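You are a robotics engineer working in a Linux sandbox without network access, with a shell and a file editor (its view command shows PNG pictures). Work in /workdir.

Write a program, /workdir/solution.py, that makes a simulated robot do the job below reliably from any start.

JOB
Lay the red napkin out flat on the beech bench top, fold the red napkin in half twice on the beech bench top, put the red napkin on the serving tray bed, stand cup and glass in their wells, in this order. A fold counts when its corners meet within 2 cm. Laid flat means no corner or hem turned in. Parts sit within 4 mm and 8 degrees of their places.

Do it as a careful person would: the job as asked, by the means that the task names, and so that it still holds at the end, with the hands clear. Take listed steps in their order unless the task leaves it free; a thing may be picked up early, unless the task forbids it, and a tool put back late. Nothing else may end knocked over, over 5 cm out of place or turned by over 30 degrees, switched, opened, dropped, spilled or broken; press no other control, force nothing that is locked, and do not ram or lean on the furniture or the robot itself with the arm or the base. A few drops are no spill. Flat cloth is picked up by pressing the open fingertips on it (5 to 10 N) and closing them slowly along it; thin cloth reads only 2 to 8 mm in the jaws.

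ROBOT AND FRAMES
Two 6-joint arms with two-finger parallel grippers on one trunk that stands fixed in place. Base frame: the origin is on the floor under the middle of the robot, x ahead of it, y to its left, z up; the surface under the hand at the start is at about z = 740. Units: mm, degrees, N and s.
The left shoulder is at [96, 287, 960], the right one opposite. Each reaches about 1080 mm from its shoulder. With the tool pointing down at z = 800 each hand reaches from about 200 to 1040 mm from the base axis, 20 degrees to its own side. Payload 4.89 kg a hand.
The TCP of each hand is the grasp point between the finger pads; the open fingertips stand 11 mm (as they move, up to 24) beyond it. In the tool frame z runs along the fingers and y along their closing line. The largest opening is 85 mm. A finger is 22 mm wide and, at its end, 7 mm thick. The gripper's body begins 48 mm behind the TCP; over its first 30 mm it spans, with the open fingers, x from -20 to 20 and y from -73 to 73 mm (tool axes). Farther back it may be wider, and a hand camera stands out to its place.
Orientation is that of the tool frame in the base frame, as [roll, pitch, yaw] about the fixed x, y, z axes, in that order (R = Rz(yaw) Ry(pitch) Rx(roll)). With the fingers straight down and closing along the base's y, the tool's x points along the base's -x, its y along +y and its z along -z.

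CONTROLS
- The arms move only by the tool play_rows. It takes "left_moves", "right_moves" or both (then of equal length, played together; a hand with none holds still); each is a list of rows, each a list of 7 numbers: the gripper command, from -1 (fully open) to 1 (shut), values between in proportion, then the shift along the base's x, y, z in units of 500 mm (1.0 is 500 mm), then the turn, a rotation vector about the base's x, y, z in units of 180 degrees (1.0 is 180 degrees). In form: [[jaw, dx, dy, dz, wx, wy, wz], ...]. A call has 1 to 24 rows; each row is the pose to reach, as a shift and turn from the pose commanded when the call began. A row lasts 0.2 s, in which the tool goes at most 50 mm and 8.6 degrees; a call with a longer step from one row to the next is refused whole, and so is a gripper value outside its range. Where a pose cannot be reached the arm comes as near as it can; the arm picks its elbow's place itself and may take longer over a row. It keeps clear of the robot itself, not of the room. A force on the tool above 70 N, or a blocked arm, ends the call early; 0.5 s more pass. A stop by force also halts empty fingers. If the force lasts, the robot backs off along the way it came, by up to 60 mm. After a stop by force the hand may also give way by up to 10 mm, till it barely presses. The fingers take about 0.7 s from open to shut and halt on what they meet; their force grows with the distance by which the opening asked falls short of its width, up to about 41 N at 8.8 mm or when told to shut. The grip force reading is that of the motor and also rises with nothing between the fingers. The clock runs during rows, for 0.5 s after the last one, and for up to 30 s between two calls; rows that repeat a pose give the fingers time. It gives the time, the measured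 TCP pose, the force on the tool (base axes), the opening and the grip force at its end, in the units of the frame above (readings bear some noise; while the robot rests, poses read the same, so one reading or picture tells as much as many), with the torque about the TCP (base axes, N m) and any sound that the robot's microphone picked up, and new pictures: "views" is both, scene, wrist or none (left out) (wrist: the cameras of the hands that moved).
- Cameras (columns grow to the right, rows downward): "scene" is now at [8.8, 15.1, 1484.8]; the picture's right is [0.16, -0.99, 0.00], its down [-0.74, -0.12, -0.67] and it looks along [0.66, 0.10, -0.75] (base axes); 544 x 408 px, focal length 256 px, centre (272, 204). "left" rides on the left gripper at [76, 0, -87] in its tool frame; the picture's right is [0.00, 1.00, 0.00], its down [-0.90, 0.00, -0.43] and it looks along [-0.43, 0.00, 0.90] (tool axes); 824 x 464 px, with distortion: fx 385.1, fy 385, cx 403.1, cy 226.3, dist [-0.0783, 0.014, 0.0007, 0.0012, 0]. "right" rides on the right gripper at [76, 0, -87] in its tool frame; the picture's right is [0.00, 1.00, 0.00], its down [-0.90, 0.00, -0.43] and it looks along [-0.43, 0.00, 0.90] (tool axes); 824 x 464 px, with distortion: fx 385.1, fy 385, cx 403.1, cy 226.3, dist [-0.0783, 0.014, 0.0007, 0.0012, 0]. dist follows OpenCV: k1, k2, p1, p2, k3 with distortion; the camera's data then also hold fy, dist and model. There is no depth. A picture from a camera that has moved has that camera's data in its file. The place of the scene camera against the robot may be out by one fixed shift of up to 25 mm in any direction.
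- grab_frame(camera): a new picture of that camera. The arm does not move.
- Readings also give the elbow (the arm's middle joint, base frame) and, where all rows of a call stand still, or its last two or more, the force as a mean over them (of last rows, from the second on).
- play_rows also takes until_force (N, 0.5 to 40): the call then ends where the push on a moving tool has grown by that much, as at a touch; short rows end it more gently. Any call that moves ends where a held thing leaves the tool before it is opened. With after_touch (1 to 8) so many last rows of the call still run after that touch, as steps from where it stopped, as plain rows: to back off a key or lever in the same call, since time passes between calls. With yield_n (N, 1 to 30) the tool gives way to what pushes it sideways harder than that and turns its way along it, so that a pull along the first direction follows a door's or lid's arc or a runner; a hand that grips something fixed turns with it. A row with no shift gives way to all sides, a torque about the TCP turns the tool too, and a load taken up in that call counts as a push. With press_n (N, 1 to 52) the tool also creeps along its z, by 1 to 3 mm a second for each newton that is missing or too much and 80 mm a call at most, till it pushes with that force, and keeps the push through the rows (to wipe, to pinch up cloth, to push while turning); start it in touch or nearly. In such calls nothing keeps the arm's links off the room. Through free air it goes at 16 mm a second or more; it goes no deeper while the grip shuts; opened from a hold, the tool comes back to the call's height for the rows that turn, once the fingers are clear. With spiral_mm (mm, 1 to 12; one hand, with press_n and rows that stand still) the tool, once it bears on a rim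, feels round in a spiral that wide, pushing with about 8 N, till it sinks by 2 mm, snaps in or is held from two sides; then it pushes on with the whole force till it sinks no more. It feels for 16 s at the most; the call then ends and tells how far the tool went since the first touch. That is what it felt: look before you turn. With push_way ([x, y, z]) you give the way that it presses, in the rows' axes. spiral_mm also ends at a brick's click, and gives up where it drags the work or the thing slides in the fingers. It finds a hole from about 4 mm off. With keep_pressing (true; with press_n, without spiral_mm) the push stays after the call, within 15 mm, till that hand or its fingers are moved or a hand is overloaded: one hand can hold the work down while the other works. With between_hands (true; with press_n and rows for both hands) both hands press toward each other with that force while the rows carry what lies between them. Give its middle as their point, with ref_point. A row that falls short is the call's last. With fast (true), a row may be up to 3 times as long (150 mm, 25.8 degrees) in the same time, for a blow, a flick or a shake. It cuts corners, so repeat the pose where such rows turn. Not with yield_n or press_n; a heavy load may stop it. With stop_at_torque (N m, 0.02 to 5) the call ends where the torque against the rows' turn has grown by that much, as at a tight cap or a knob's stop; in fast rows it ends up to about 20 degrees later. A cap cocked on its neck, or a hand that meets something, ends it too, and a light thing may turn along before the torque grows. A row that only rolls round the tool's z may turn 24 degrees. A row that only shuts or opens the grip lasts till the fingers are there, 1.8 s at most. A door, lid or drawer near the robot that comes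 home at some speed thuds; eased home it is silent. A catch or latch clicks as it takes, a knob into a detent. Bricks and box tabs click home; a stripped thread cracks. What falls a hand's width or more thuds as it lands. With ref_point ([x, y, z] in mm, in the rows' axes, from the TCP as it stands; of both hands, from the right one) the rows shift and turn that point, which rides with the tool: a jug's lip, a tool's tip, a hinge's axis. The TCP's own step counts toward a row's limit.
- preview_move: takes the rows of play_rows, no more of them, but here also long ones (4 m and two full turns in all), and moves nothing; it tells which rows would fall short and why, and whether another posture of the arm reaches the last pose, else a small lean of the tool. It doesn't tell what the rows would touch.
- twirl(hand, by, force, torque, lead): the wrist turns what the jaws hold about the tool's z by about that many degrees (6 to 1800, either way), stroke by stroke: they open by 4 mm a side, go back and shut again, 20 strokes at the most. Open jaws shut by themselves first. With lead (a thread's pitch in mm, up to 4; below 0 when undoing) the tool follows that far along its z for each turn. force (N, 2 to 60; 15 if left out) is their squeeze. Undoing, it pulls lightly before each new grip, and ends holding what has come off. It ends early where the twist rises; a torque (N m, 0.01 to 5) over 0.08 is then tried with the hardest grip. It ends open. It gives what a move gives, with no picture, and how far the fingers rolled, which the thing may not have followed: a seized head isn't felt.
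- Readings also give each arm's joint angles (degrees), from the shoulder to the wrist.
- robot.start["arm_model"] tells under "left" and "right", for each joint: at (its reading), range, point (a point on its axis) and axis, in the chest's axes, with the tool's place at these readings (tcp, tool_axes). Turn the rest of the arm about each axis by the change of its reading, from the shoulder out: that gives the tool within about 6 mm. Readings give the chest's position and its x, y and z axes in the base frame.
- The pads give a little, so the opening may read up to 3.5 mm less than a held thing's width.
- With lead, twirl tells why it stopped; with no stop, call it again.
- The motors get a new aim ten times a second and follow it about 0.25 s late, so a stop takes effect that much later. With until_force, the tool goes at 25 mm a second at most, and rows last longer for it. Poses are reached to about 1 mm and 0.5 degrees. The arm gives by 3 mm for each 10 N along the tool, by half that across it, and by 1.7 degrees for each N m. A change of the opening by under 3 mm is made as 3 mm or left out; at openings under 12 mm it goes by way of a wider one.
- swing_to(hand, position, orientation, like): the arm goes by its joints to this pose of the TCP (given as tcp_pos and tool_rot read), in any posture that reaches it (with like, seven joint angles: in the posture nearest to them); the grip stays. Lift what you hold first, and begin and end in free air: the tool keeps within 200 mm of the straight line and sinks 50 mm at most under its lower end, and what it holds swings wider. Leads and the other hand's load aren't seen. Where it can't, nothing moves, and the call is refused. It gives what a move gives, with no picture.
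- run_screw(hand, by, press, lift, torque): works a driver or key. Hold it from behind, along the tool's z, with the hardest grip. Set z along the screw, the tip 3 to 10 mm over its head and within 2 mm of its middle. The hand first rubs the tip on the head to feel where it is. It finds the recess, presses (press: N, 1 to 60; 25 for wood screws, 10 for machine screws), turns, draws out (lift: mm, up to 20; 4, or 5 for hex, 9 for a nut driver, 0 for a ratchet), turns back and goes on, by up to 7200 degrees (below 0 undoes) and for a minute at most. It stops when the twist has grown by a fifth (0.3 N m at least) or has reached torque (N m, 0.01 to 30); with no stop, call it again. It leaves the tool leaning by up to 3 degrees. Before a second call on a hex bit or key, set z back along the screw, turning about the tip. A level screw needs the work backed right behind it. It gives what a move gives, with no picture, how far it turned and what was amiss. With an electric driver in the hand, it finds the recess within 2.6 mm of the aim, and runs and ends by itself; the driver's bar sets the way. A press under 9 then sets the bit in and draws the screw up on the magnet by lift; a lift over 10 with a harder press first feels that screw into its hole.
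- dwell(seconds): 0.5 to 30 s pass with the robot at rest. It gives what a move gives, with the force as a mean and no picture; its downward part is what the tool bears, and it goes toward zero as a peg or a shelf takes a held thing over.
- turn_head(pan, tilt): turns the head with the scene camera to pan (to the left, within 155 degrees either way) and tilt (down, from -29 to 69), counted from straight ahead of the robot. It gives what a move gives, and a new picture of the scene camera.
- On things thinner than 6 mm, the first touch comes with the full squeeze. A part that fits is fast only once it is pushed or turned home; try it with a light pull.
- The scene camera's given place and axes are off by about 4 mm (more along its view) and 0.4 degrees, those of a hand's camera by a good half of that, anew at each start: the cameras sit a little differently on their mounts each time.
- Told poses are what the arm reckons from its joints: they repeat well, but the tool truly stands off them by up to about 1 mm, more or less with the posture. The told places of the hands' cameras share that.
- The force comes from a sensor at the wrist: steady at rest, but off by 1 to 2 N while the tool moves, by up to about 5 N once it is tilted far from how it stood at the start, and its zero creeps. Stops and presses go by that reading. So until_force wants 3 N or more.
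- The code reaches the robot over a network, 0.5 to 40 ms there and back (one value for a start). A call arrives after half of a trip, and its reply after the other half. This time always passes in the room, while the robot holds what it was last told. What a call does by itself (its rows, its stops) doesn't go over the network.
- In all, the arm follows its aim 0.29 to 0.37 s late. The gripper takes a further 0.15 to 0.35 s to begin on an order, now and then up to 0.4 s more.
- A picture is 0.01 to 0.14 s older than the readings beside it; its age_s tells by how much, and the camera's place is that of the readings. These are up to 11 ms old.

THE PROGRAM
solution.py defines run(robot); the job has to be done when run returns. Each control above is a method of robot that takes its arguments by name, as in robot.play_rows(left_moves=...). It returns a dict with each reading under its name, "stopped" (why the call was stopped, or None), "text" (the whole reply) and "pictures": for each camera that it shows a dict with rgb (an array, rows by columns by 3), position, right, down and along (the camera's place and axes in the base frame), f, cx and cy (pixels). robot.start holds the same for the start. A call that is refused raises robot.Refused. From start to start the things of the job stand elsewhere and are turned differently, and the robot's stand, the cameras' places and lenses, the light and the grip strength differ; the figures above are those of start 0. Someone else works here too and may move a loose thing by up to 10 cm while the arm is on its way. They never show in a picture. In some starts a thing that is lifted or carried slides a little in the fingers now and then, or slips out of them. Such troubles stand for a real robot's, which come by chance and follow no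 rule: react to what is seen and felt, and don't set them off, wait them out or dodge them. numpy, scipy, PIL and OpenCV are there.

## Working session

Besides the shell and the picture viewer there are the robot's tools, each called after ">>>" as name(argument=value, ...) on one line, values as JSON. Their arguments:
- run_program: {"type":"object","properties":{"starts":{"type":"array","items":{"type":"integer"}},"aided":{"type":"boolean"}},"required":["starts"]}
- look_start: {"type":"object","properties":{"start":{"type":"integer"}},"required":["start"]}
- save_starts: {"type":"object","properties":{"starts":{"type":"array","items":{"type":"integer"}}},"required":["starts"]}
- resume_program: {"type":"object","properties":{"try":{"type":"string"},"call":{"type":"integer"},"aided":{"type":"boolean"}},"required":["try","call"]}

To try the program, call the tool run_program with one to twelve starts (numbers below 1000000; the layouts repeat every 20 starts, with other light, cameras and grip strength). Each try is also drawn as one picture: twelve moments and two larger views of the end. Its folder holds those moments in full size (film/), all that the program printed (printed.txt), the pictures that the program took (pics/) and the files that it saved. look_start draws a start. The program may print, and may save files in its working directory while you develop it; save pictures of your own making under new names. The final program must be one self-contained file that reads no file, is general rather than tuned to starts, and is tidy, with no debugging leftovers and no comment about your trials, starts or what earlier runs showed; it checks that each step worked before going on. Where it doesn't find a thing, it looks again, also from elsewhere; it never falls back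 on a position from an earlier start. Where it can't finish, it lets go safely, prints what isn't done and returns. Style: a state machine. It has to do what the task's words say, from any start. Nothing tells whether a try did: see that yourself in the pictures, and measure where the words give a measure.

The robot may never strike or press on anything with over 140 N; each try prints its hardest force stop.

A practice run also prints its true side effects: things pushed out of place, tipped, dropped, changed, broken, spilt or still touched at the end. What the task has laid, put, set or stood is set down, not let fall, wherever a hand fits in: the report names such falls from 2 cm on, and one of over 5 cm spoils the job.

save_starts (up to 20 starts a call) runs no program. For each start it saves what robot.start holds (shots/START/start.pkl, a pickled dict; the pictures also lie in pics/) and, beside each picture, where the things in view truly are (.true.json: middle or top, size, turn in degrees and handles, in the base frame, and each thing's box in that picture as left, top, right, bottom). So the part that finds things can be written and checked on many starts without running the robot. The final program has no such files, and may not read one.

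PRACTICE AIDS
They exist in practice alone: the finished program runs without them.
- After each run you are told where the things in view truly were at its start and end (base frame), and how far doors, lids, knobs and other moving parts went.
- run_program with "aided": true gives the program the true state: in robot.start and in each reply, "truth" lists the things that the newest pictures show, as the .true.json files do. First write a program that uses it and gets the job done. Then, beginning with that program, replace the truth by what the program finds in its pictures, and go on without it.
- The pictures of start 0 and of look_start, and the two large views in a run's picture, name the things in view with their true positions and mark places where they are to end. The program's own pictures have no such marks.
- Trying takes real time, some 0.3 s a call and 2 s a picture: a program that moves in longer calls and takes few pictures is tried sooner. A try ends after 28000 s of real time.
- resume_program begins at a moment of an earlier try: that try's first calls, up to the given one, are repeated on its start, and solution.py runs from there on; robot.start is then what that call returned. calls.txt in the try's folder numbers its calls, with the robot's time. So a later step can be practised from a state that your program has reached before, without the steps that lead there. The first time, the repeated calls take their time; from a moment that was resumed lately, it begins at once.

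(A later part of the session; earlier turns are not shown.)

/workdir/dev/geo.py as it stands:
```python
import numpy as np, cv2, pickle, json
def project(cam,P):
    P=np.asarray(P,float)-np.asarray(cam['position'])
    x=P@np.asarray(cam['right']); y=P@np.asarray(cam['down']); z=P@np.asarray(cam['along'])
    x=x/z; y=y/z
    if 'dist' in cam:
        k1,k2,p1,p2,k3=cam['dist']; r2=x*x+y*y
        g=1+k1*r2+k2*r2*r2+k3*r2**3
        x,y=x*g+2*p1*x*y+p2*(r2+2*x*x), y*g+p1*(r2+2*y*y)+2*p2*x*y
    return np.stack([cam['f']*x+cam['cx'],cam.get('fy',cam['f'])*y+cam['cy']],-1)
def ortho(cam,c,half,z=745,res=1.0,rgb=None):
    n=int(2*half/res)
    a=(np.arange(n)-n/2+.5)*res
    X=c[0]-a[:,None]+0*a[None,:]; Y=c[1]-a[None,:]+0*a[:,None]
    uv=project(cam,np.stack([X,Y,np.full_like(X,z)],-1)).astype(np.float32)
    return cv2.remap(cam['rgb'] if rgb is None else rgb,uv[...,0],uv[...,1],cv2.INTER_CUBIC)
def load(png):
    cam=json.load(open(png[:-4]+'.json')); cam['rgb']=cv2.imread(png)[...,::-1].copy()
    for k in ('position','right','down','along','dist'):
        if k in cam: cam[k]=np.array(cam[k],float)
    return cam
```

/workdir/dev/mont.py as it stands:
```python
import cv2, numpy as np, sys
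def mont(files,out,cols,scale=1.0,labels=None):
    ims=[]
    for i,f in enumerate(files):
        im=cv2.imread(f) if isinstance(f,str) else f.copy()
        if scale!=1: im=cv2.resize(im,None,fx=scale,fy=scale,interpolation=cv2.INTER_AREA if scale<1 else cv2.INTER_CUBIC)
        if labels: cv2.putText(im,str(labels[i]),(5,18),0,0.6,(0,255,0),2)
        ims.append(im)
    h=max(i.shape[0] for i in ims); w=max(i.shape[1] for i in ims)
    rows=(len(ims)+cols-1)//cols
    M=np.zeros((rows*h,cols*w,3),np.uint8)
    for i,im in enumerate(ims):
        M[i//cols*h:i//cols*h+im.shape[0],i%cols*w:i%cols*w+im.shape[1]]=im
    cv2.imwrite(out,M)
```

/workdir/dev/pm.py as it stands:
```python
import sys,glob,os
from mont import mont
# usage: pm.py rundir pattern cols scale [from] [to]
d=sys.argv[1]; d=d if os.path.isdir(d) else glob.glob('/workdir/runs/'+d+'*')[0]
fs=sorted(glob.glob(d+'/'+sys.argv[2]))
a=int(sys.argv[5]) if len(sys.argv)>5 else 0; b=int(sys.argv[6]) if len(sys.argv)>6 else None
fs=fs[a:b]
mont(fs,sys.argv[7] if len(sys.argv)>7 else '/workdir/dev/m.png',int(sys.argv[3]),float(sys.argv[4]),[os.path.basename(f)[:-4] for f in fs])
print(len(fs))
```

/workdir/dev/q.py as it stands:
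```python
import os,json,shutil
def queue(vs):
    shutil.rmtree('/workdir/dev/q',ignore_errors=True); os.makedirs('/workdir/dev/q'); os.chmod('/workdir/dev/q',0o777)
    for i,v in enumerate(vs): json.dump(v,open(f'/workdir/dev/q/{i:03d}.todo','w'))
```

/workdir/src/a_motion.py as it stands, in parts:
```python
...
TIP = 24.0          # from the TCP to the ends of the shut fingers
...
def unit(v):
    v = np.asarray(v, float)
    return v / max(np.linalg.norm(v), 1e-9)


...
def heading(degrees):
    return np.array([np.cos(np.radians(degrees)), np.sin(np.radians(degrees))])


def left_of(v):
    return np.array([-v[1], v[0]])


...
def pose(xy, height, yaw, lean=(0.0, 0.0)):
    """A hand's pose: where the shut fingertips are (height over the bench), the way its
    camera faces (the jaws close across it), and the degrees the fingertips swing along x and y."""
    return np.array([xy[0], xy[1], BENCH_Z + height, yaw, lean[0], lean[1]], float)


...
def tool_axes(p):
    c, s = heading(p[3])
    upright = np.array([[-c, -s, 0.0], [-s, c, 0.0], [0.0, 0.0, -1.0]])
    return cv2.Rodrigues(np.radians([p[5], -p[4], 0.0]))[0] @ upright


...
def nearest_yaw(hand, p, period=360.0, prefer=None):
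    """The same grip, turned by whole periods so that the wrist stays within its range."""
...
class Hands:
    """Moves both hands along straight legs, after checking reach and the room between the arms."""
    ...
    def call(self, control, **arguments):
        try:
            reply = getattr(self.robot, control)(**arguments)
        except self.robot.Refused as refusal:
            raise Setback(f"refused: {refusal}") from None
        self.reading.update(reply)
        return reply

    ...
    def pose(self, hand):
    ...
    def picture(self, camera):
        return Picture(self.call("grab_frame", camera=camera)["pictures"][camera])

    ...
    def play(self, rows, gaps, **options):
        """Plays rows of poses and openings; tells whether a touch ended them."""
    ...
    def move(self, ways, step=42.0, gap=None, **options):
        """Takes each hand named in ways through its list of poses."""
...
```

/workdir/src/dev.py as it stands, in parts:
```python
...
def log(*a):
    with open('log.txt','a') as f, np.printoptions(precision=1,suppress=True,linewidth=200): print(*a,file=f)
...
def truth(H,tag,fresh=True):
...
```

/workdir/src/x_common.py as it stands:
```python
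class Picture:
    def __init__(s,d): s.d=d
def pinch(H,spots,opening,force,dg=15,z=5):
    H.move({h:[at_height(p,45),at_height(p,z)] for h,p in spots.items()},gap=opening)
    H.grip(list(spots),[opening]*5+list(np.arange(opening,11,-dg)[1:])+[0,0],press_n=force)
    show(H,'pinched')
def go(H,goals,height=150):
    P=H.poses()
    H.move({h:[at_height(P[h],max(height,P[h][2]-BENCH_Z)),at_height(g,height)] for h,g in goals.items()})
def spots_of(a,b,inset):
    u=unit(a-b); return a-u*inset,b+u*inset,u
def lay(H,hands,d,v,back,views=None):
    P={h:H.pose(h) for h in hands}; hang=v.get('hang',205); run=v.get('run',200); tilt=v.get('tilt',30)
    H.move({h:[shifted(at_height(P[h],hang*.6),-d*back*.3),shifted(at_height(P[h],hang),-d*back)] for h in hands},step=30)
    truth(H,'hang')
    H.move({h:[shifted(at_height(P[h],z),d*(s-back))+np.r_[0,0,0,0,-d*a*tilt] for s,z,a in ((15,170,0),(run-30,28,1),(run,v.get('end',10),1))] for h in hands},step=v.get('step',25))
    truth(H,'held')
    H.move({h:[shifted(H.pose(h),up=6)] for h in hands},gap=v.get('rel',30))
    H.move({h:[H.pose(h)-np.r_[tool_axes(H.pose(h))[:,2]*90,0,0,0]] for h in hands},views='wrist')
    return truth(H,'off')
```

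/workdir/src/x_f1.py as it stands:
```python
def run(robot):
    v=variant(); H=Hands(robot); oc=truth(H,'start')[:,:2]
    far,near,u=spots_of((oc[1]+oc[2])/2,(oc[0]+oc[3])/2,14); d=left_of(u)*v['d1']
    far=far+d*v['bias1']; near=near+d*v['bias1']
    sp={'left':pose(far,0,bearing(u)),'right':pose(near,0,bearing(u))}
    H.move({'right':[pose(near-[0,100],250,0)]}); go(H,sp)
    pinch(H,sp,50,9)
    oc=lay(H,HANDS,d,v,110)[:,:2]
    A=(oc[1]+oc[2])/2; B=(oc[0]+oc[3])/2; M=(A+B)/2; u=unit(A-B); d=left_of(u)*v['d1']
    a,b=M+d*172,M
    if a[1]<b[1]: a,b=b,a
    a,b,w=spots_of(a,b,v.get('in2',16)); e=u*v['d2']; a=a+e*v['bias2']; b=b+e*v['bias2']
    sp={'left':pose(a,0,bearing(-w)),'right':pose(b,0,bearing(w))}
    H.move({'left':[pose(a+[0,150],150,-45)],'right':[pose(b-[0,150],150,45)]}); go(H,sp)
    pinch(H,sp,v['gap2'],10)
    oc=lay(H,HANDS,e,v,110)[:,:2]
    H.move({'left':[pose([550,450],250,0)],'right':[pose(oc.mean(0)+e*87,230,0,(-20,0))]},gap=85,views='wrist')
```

```bash
cd /workdir/dev; cat ../runs/019*/log.txt | sed 's/| l .*| r/r/' | cut -c1-200
```

```text
variant {'tests': [{'at': [22, 22], 'by': [0, -12], 'force': 0, 'z': 4}, {'at': [22, 22], 'by': [-12, 0], 'force': 2}, {'at': [22, 22], 'by': [0, -12], 'force': 2}, {'at': [22, 22], 'by': [12, 0], 'fo
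T start t 119.0 [[481, 13, 741], [836, 31, 748], [847, 34, 742], [496, 10, 747]] open 0.52 top 759.0 pairs [ 12.9  16.4 366.6]
low t 125.7 r [517.0, 33.3, 744.2, 93.4, -0.1, -0.1] F[0.3, -0.2, 0.6] gap 0.0 ff 31.9
slid t 127.4 r [517.5, 21.8, 743.4, 93.4, 0.5, 0.1] F[0.1, 0.3, 0.3] gap 0.0 ff 31.0
T {'at': [22, 22], 'by': [0, -12], 'force': 0, 'z': 4} t 128.2 [[481, 13, 741], [836, 31, 748], [847, 34, 742], [499, 8, 747]] open 0.52 top 759.0 pairs [ 12.9  19.6 366.6]
   moved [[0.0, 0.0], [0.0, 0.0], [0.0, 0.0], [3.0, -2.0]]
pressed t 132.0 r [520.1, 31.6, 742.8, 93.4, 0.0, -0.1] F[0.4, -0.2, 0.8] gap 0.0 ff 32.0
slid t 133.5 r [508.6, 30.3, 742.3, 93.4, 0.0, -0.1] F[1.3, 0.0, 2.5] gap 0.0 ff 32.0
T {'at': [22, 22], 'by': [-12, 0], 'force': 2} t 134.3 [[473, 13, 741], [830, 28, 749], [840, 31, 742], [487, 8, 744]] open 0.52 top 759.0 pairs [ 12.6  15.2 367.4]
   moved [[-8.0, 0.0], [-6.0, -3.0], [-7.0, -3.0], [-12.0, 0.0]]
pressed t 138.1 r [508.1, 31.2, 743.8, 93.4, 0.0, -0.1] F[0.1, -0.4, 0.7] gap 0.0 ff 32.2
slid t 139.8 r [508.6, 19.1, 742.2, 93.4, -0.0, -0.0] F[-0.1, 0.6, 3.1] gap 0.0 ff 31.7
T {'at': [22, 22], 'by': [0, -12], 'force': 2} t 140.7 [[474, 1, 742], [830, 28, 749], [840, 32, 742], [488, -3, 745]] open 0.53 top 757.0 pairs [ 12.8  14.9 367.3]
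   moved [[1.0, -12.0], [0.0, 0.0], [0.0, 1.0], [1.0, -11.0]]
pressed t 144.5 r [509.0, 20.3, 742.4, 93.4, 0.0, -0.1] F[-0.7, -0.9, 5.7] gap 0.0 ff 32.1
slid t 146.1 r [520.3, 21.5, 742.2, 93.4, 0.0, -0.1] F[-1.4, -0.3, 5.9] gap 0.0 ff 32.3
T {'at': [22, 22], 'by': [12, 0], 'force': 6} t 147.0 [[477, 2, 742], [830, 28, 749], [840, 32, 742], [491, -2, 745]] open 0.52 top 757.0 pairs [ 12.8  14.9 364.2]
   moved [[3.0, 1.0], [0.0, 0.0], [0.0, 0.0], [3.0, 1.0]]
pressed t 150.8 r [512.1, 21.3, 742.3, 93.4, -0.1, 0.4] F[-0.7, -0.7, 5.3] gap 0.0 ff 32.5
slid t 152.4 r [511.5, 33.4, 742.5, 93.4, -0.1, 0.3] F[0.3, -2.1, 6.1] gap 0.0 ff 32.5
T {'at': [22, 22], 'by': [0, 12], 'force': 6} t 153.3 [[474, 12, 742], [830, 28, 749], [840, 32, 742], [488, 7, 745]] open 0.52 top 758.0 pairs [ 12.8  15.2 366.5]
   moved [[-3.0, 10.0], [0.0, 0.0], [0.0, 0.0], [-3.0, 9.0]]
pressed t 157.1 r [516.0, 39.2, 741.9, 93.4, 0.0, -0.1] F[-1.9, -1.8, 12.2] gap 0.0 ff 31.0
slid t 158.6 r [506.1, 38.4, 742.1, 93.4, 0.4, 0.0] F[3.7, -0.1, 11.0] gap 0.0 ff 32.3
T {'at': [30, 30], 'by': [-12, 0], 'force': 12} t 159.4 [[464, 12, 741], [821, 23, 749], [831, 26, 742], [478, 7, 744]] open 0.53 top 758.0 pairs [ 12.6  15.2 367.3]
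   moved [[-10.0, 0.0], [-9.0, -5.0], [-9.0, -6.0], [-10.0, 0.0]]
pressed t 163.2 r [507.8, 38.7, 742.0, 93.4, 0.2, -0.1] F[-2.5, -2.8, 19.4] gap 0.0 ff 32.3
slid t 164.9 r [508.9, 29.7, 741.9, 93.5, 0.6, 0.5] F[-0.8, 4.8, 19.3] gap 0.0 ff 32.2
T {'at': [30, 30], 'by': [0, -12], 'force': 20} t 165.7 [[466, 1, 741], [822, 23, 749], [832, 27, 742], [480, -4, 744]] open 0.53 top 757.0 pairs [ 12.8  15.2 366.9]
   moved [[2.0, -11.0], [1.0, 0.0], [1.0, 1.0], [2.0, -11.0]]
low t 168.7 r [494.2, 12.7, 742.7, 93.4, 0.3, 0.1] F[0.6, -0.5, 1.1] gap 0.0 ff 32.1
slid t 170.4 r [482.6, 10.4, 742.8, 93.4, -0.1, -0.0] F[1.1, -0.1, 0.5] gap 0.0 ff 31.8
T {'at': [15, 15], 'by': [-12, 0], 'force': 0, 'z': 3} t 171.2 [[456, 1, 741], [813, 18, 749], [823, 21, 742], [470, -5, 744]] open 0.53 top 757.0 pairs [ 12.6  15.5 367.5]
   moved [[-10.0, 0.0], [-9.0, -5.0], [-9.0, -6.0], [-10.0, -1.0]]
```

```bash
cd /workdir/src
python3 - <<'E'
s=open('x_common.py').read()
s=s.replace("""    truth(H,'hang')
""","""    truth(H,'hang')
    if v.get('dwell'): H.call('dwell',seconds=v['dwell']); truth(H,'dwelt')
    for ax in v.get('shake',[]):
        Q={h:H.pose(h) for h in hands}; w={'z':np.r_[0,0,1.0,0,0,0],'d':np.r_[d,0,0,0,0],'r':np.r_[left_of(d),0,0,0,0]}[ax[0]]*ax[1]
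        rows={h:[Q[h]+w*k for k in ax[2]] for h in hands}
        H.play(rows,{h:[0]*len(ax[2]) for h in hands},fast=True); truth(H,'shaken '+ax[0])
""")
open('x_common.py','w').write(s)
E
cat a_motion.py dev.py x_common.py x_f1.py > ../solution.py
cd ../dev; python3 -c "
from q import queue
queue([dict(d1=1,bias1=0,d2=-1,bias2=0,gap2=44,in2=24,tilt=25,dwell=6,shake=[['z',70,[1,0,1,0,1,0,0,0]],['r',20,[1,-1,1,-1,.5,-.5,0,0,0]]])])"
```

```text
(no output)
```

>>> resume_program(try="006_start9", call=30, aided=true)

```text
start 9: the program crashed; ended at 113 s after 12 calls; force stops 0; side effects: et napkin is still touched; picture: runs/020_start9/film.png
truly, at the start (base frame, mm): red napkin middle [718.0, -240.0, 748.0], its own corners [[676.0, -117.0, 741.0], [771.0, -291.0, 758.0], [730.0, -193.0, 755.0], [845.0, -234.0, 749.0]], 36% lying open; beech bench top top [730.0, 200.0, 740.0], turned 90.0 degrees; serving tray bed top [629.0, 534.0, 746.0], turned 112.0 degrees; serving tray middle [590.0, 518.0, 747.0], turned 112.0 degrees; orange demitasse cup middle [486.0, -177.0, 767.0], turned 161.0 degrees; small water glass middle [481.0, -285.0, 778.0], turned 95.0 degrees; almond cookie box middle [435.0, -470.0, 759.0], turned -3.0 degrees; shipping label middle [675.0, -525.0, 815.0], turned -90.0 degrees
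truly, at the end (base frame, mm): red napkin middle [683.0, -15.0, 921.0], its own corners [[501.0, -54.0, 853.0], [839.0, 23.0, 841.0], [848.0, 31.0, 856.0], [516.0, -42.0, 849.0]], 14% lying open; beech bench top top [730.0, 200.0, 740.0], turned 90.0 degrees; serving tray bed top [629.0, 534.0, 746.0], turned 112.0 degrees; serving tray middle [590.0, 518.0, 747.0], turned 112.0 degrees; orange demitasse cup middle [486.0, -177.0, 767.0], turned 161.0 degrees; small water glass middle [481.0, -285.0, 778.0], turned 95.0 degrees
Traceback (most recent call last):
  File "solution.py", line 312, in run
    oc=lay(H,HANDS,d,v,110)[:,:2]
       ~~~^^^^^^^^^^^^^^^^^
  File "solution.py", line 299, in lay
    H.play(rows,{h:[0]*len(ax[2]) for h in hands},fast=True); truth(H,'shaken '+ax[0])
    ~~~~~~^^^^^^^^^^^^^^^^^^^^^^^^^^^^^^^^^^^^^^^^^^^^^^^^^^
  File "solution.py", line 235, in play
    raise Setback("a hand fell short of its aim")
<run_path>.Setback: a hand fell short of its aim
```

```bash
cd /workdir/dev; cat ../runs/020*/log.txt | cut -c1-250; python3 pm.py 020 'pics/*[lr][ei]*t.png' 2 0.7 -6
```

```text
variant {'d1': 1, 'bias1': 0, 'd2': -1, 'bias2': 0, 'gap2': 44, 'in2': 24, 'tilt': 25, 'dwell': 6, 'shake': [['z', 70, [1, 0, 1, 0, 1, 0, 0, 0]], ['r', 20, [1, -1, 1, -1, 0.5, -0.5, 0, 0, 0]]]}
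T start t 86.2 [[473, 258, 741], [814, 275, 741], [844, -71, 741], [507, -95, 741]] open 0.96 top 755.0 pairs [337.9 341.4 495.9]
pinched t 101.1 | l [816.8, 101.3, 740.8, 3.7, 0.3, -0.3] F[0.4, -0.1, 8.2] gap 2.4 ff 12.1 | r [504.1, 83.1, 742.0, 3.5, 0.4, 0.2] F[0.4, 1.8, 8.6] gap 2.4 ff 8.2
T hang t 103.6 [[495, -53, 781], [841, 11, 790], [848, 19, 805], [511, -45, 776]] open 0.12 top 957.0 pairs [ 18.4  18.6 361.1]
T dwelt t 110.1 [[493, -43, 780], [839, 18, 792], [847, 26, 806], [510, -36, 775]] open 0.12 top 958.0 pairs [ 18.   19.1 361.6]
T shaken z t 111.1 [[487, -50, 852], [830, 20, 841], [839, 27, 856], [502, -40, 848]] open 0.12 top 1024.0 pairs [ 18.5  18.8 360.3]
2
```

View /workdir/dev/m.png

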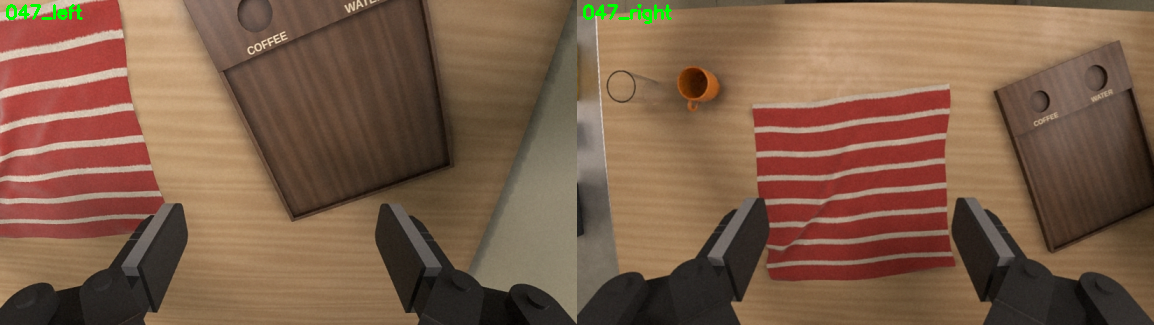

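```bash
cd /workdir/dev; python3 - <<'E'
import glob,cv2
from mont import mont
d=glob.glob('../runs/018*')[0]+'/pics/'
ims=[cv2.convertScaleAbs(cv2.imread(d+n+'_right.png')[160:280,270:540],alpha=1.8) for n in ('072','073','084','085','083','074')]
mont(ims,'m.png',2,2.7)
E
```

```text
(no output)
```

View /workdir/dev/m.png

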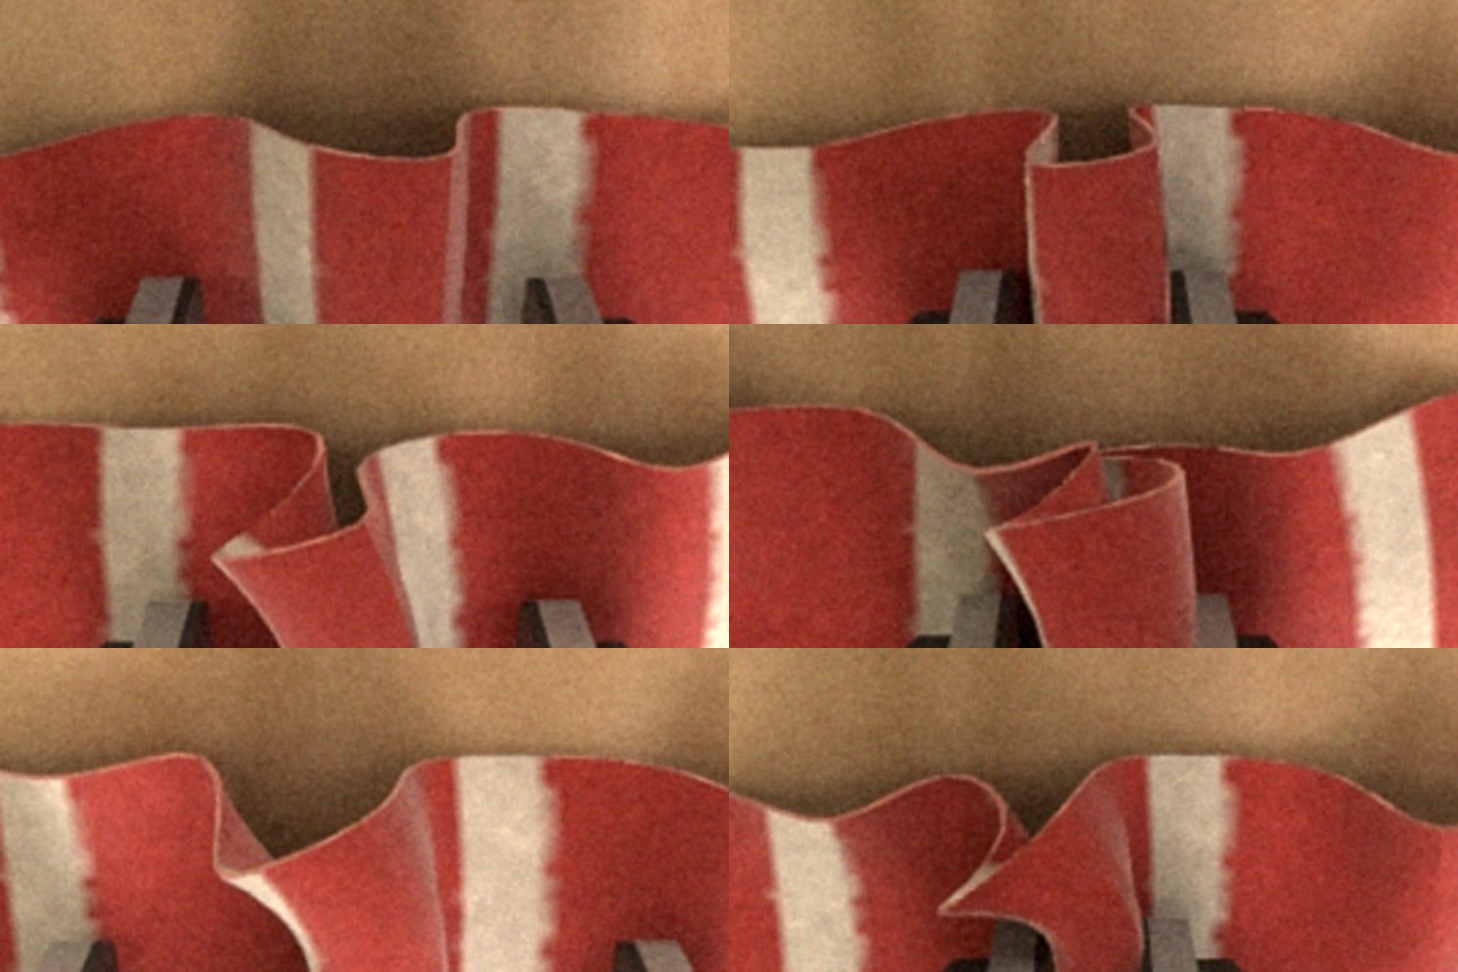

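```bash
cd /workdir/dev; python3 - <<'E'
import json,cv2,numpy as np
from geo import *; from mont import mont
ims=[]
for s in range(20):
    th={t['name']:t for t in json.load(open(f'../shots/{s}/pics/000_scene.true.json'))['things']}
    c=th['red napkin']['centre']; cam=load(f'../shots/{s}/pics/000_right.png')
    ims.append(ortho(cam,c,145,748,1.0)[...,::-1].copy())
mont(ims,'m.png',5,1.0,list(range(20)))
E
```

```text
(no output)
```

View /workdir/dev/m.png

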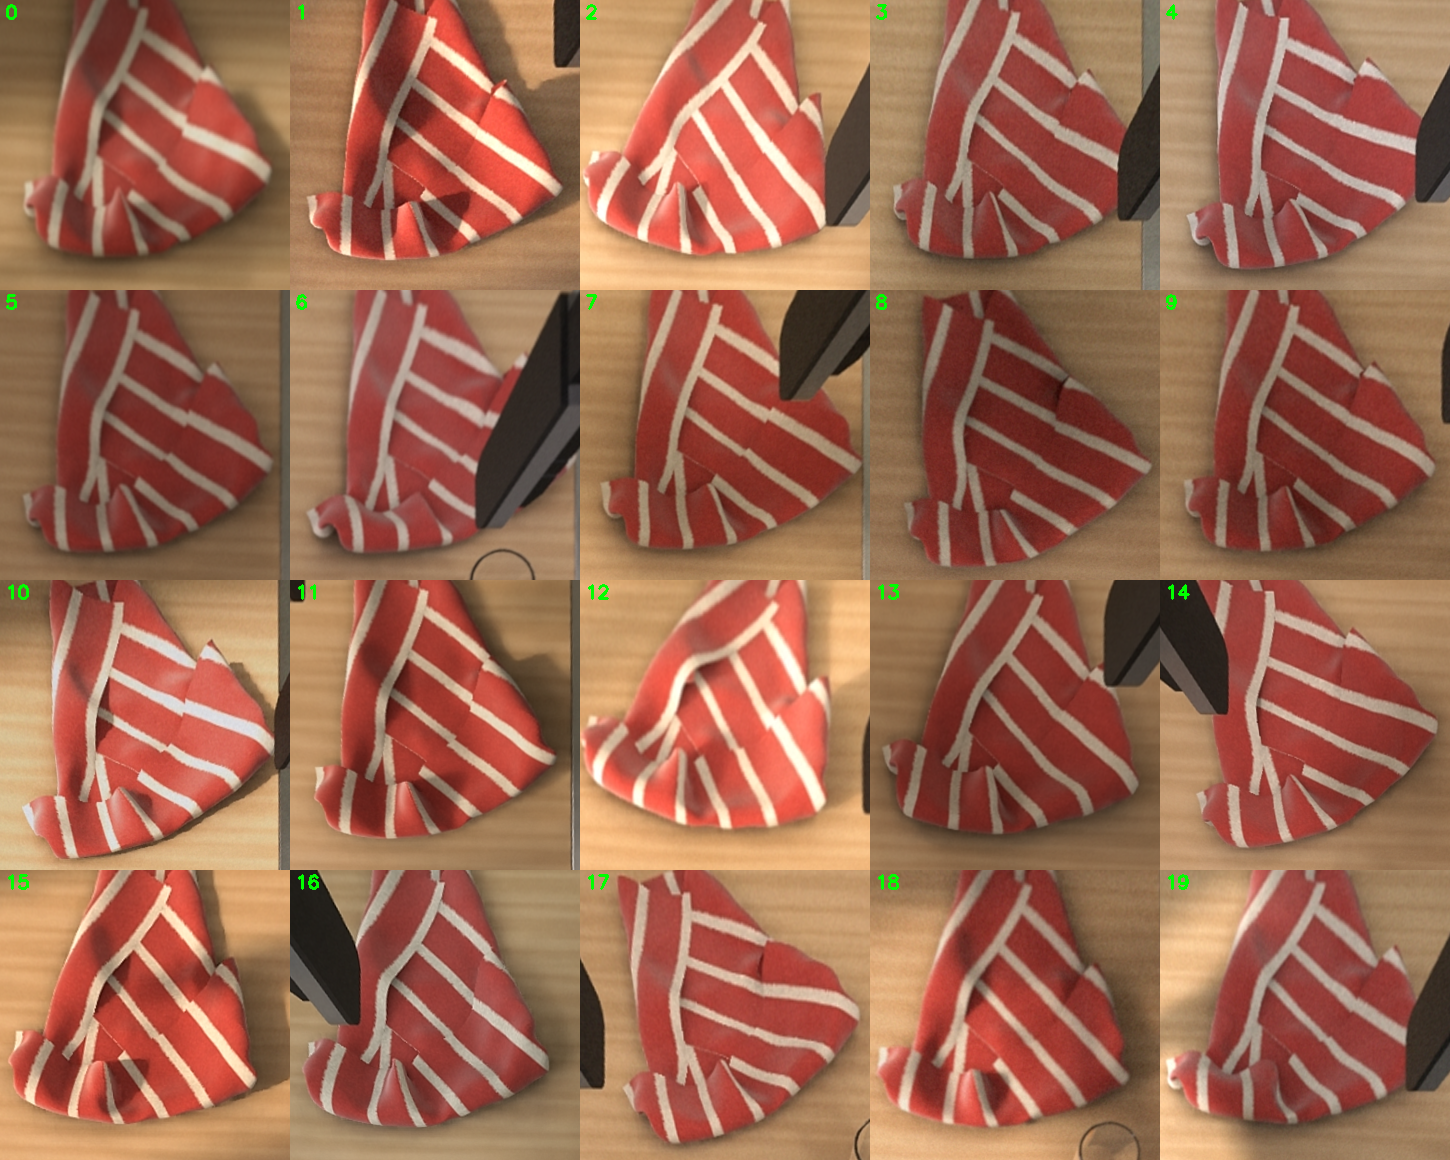

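```bash
cd /workdir/src
cat > x_s1.py <<'E'
def looking(xy,height,yaw,back=25.0):
    p=pose(xy,height,yaw,-back*heading(yaw))
    p[:3]-=tool_axes(p)@np.array([76,0,-87-TIP])
    return p
def run(robot):
    H=Hands(robot); th={}
    def note():
        tr=H.reading['truth']
        for t in (tr['things'] if isinstance(tr,dict) else tr): th[t['name']]=t
    note()
    H.move({'left':[looking((530,450),480,0)],'right':[looking((530,-170),480,0)]*1},gap=85); H.picture('left'); note(); H.picture('right'); note()
    H.move({'left':[looking((630,450),480,0,0)],'right':[looking((630,-170),480,0,0)]}); H.picture('left'); note(); H.picture('right'); note()
    c=np.array(th['orange demitasse cup']['centre'][:2]); g=np.array(th['small water glass']['centre'][:2])
    t=np.array(th['serving tray']['centre'][:2]); b=np.array(th['serving tray bed']['top'][:2]); w=t+unit(t-b)*120
    try:
        H.move({'left':[nearest_yaw('left',looking(t+[45,0],340,0))],'right':[looking(c+[15,0],250,0)]}); H.picture('left'); H.picture('right')
    except Setback as e: log(e)
    try:
        H.move({'left':[looking(w+[15,0],240,0)],'right':[looking(g+[15,0],270,0)]}); H.picture('left'); H.picture('right')
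    except Setback as e: log(e)
    json.dump(th,open('truth.json','w'))
E
cat a_motion.py dev.py x_common.py x_s1.py > ../solution.py
```

```text
(no output)
```

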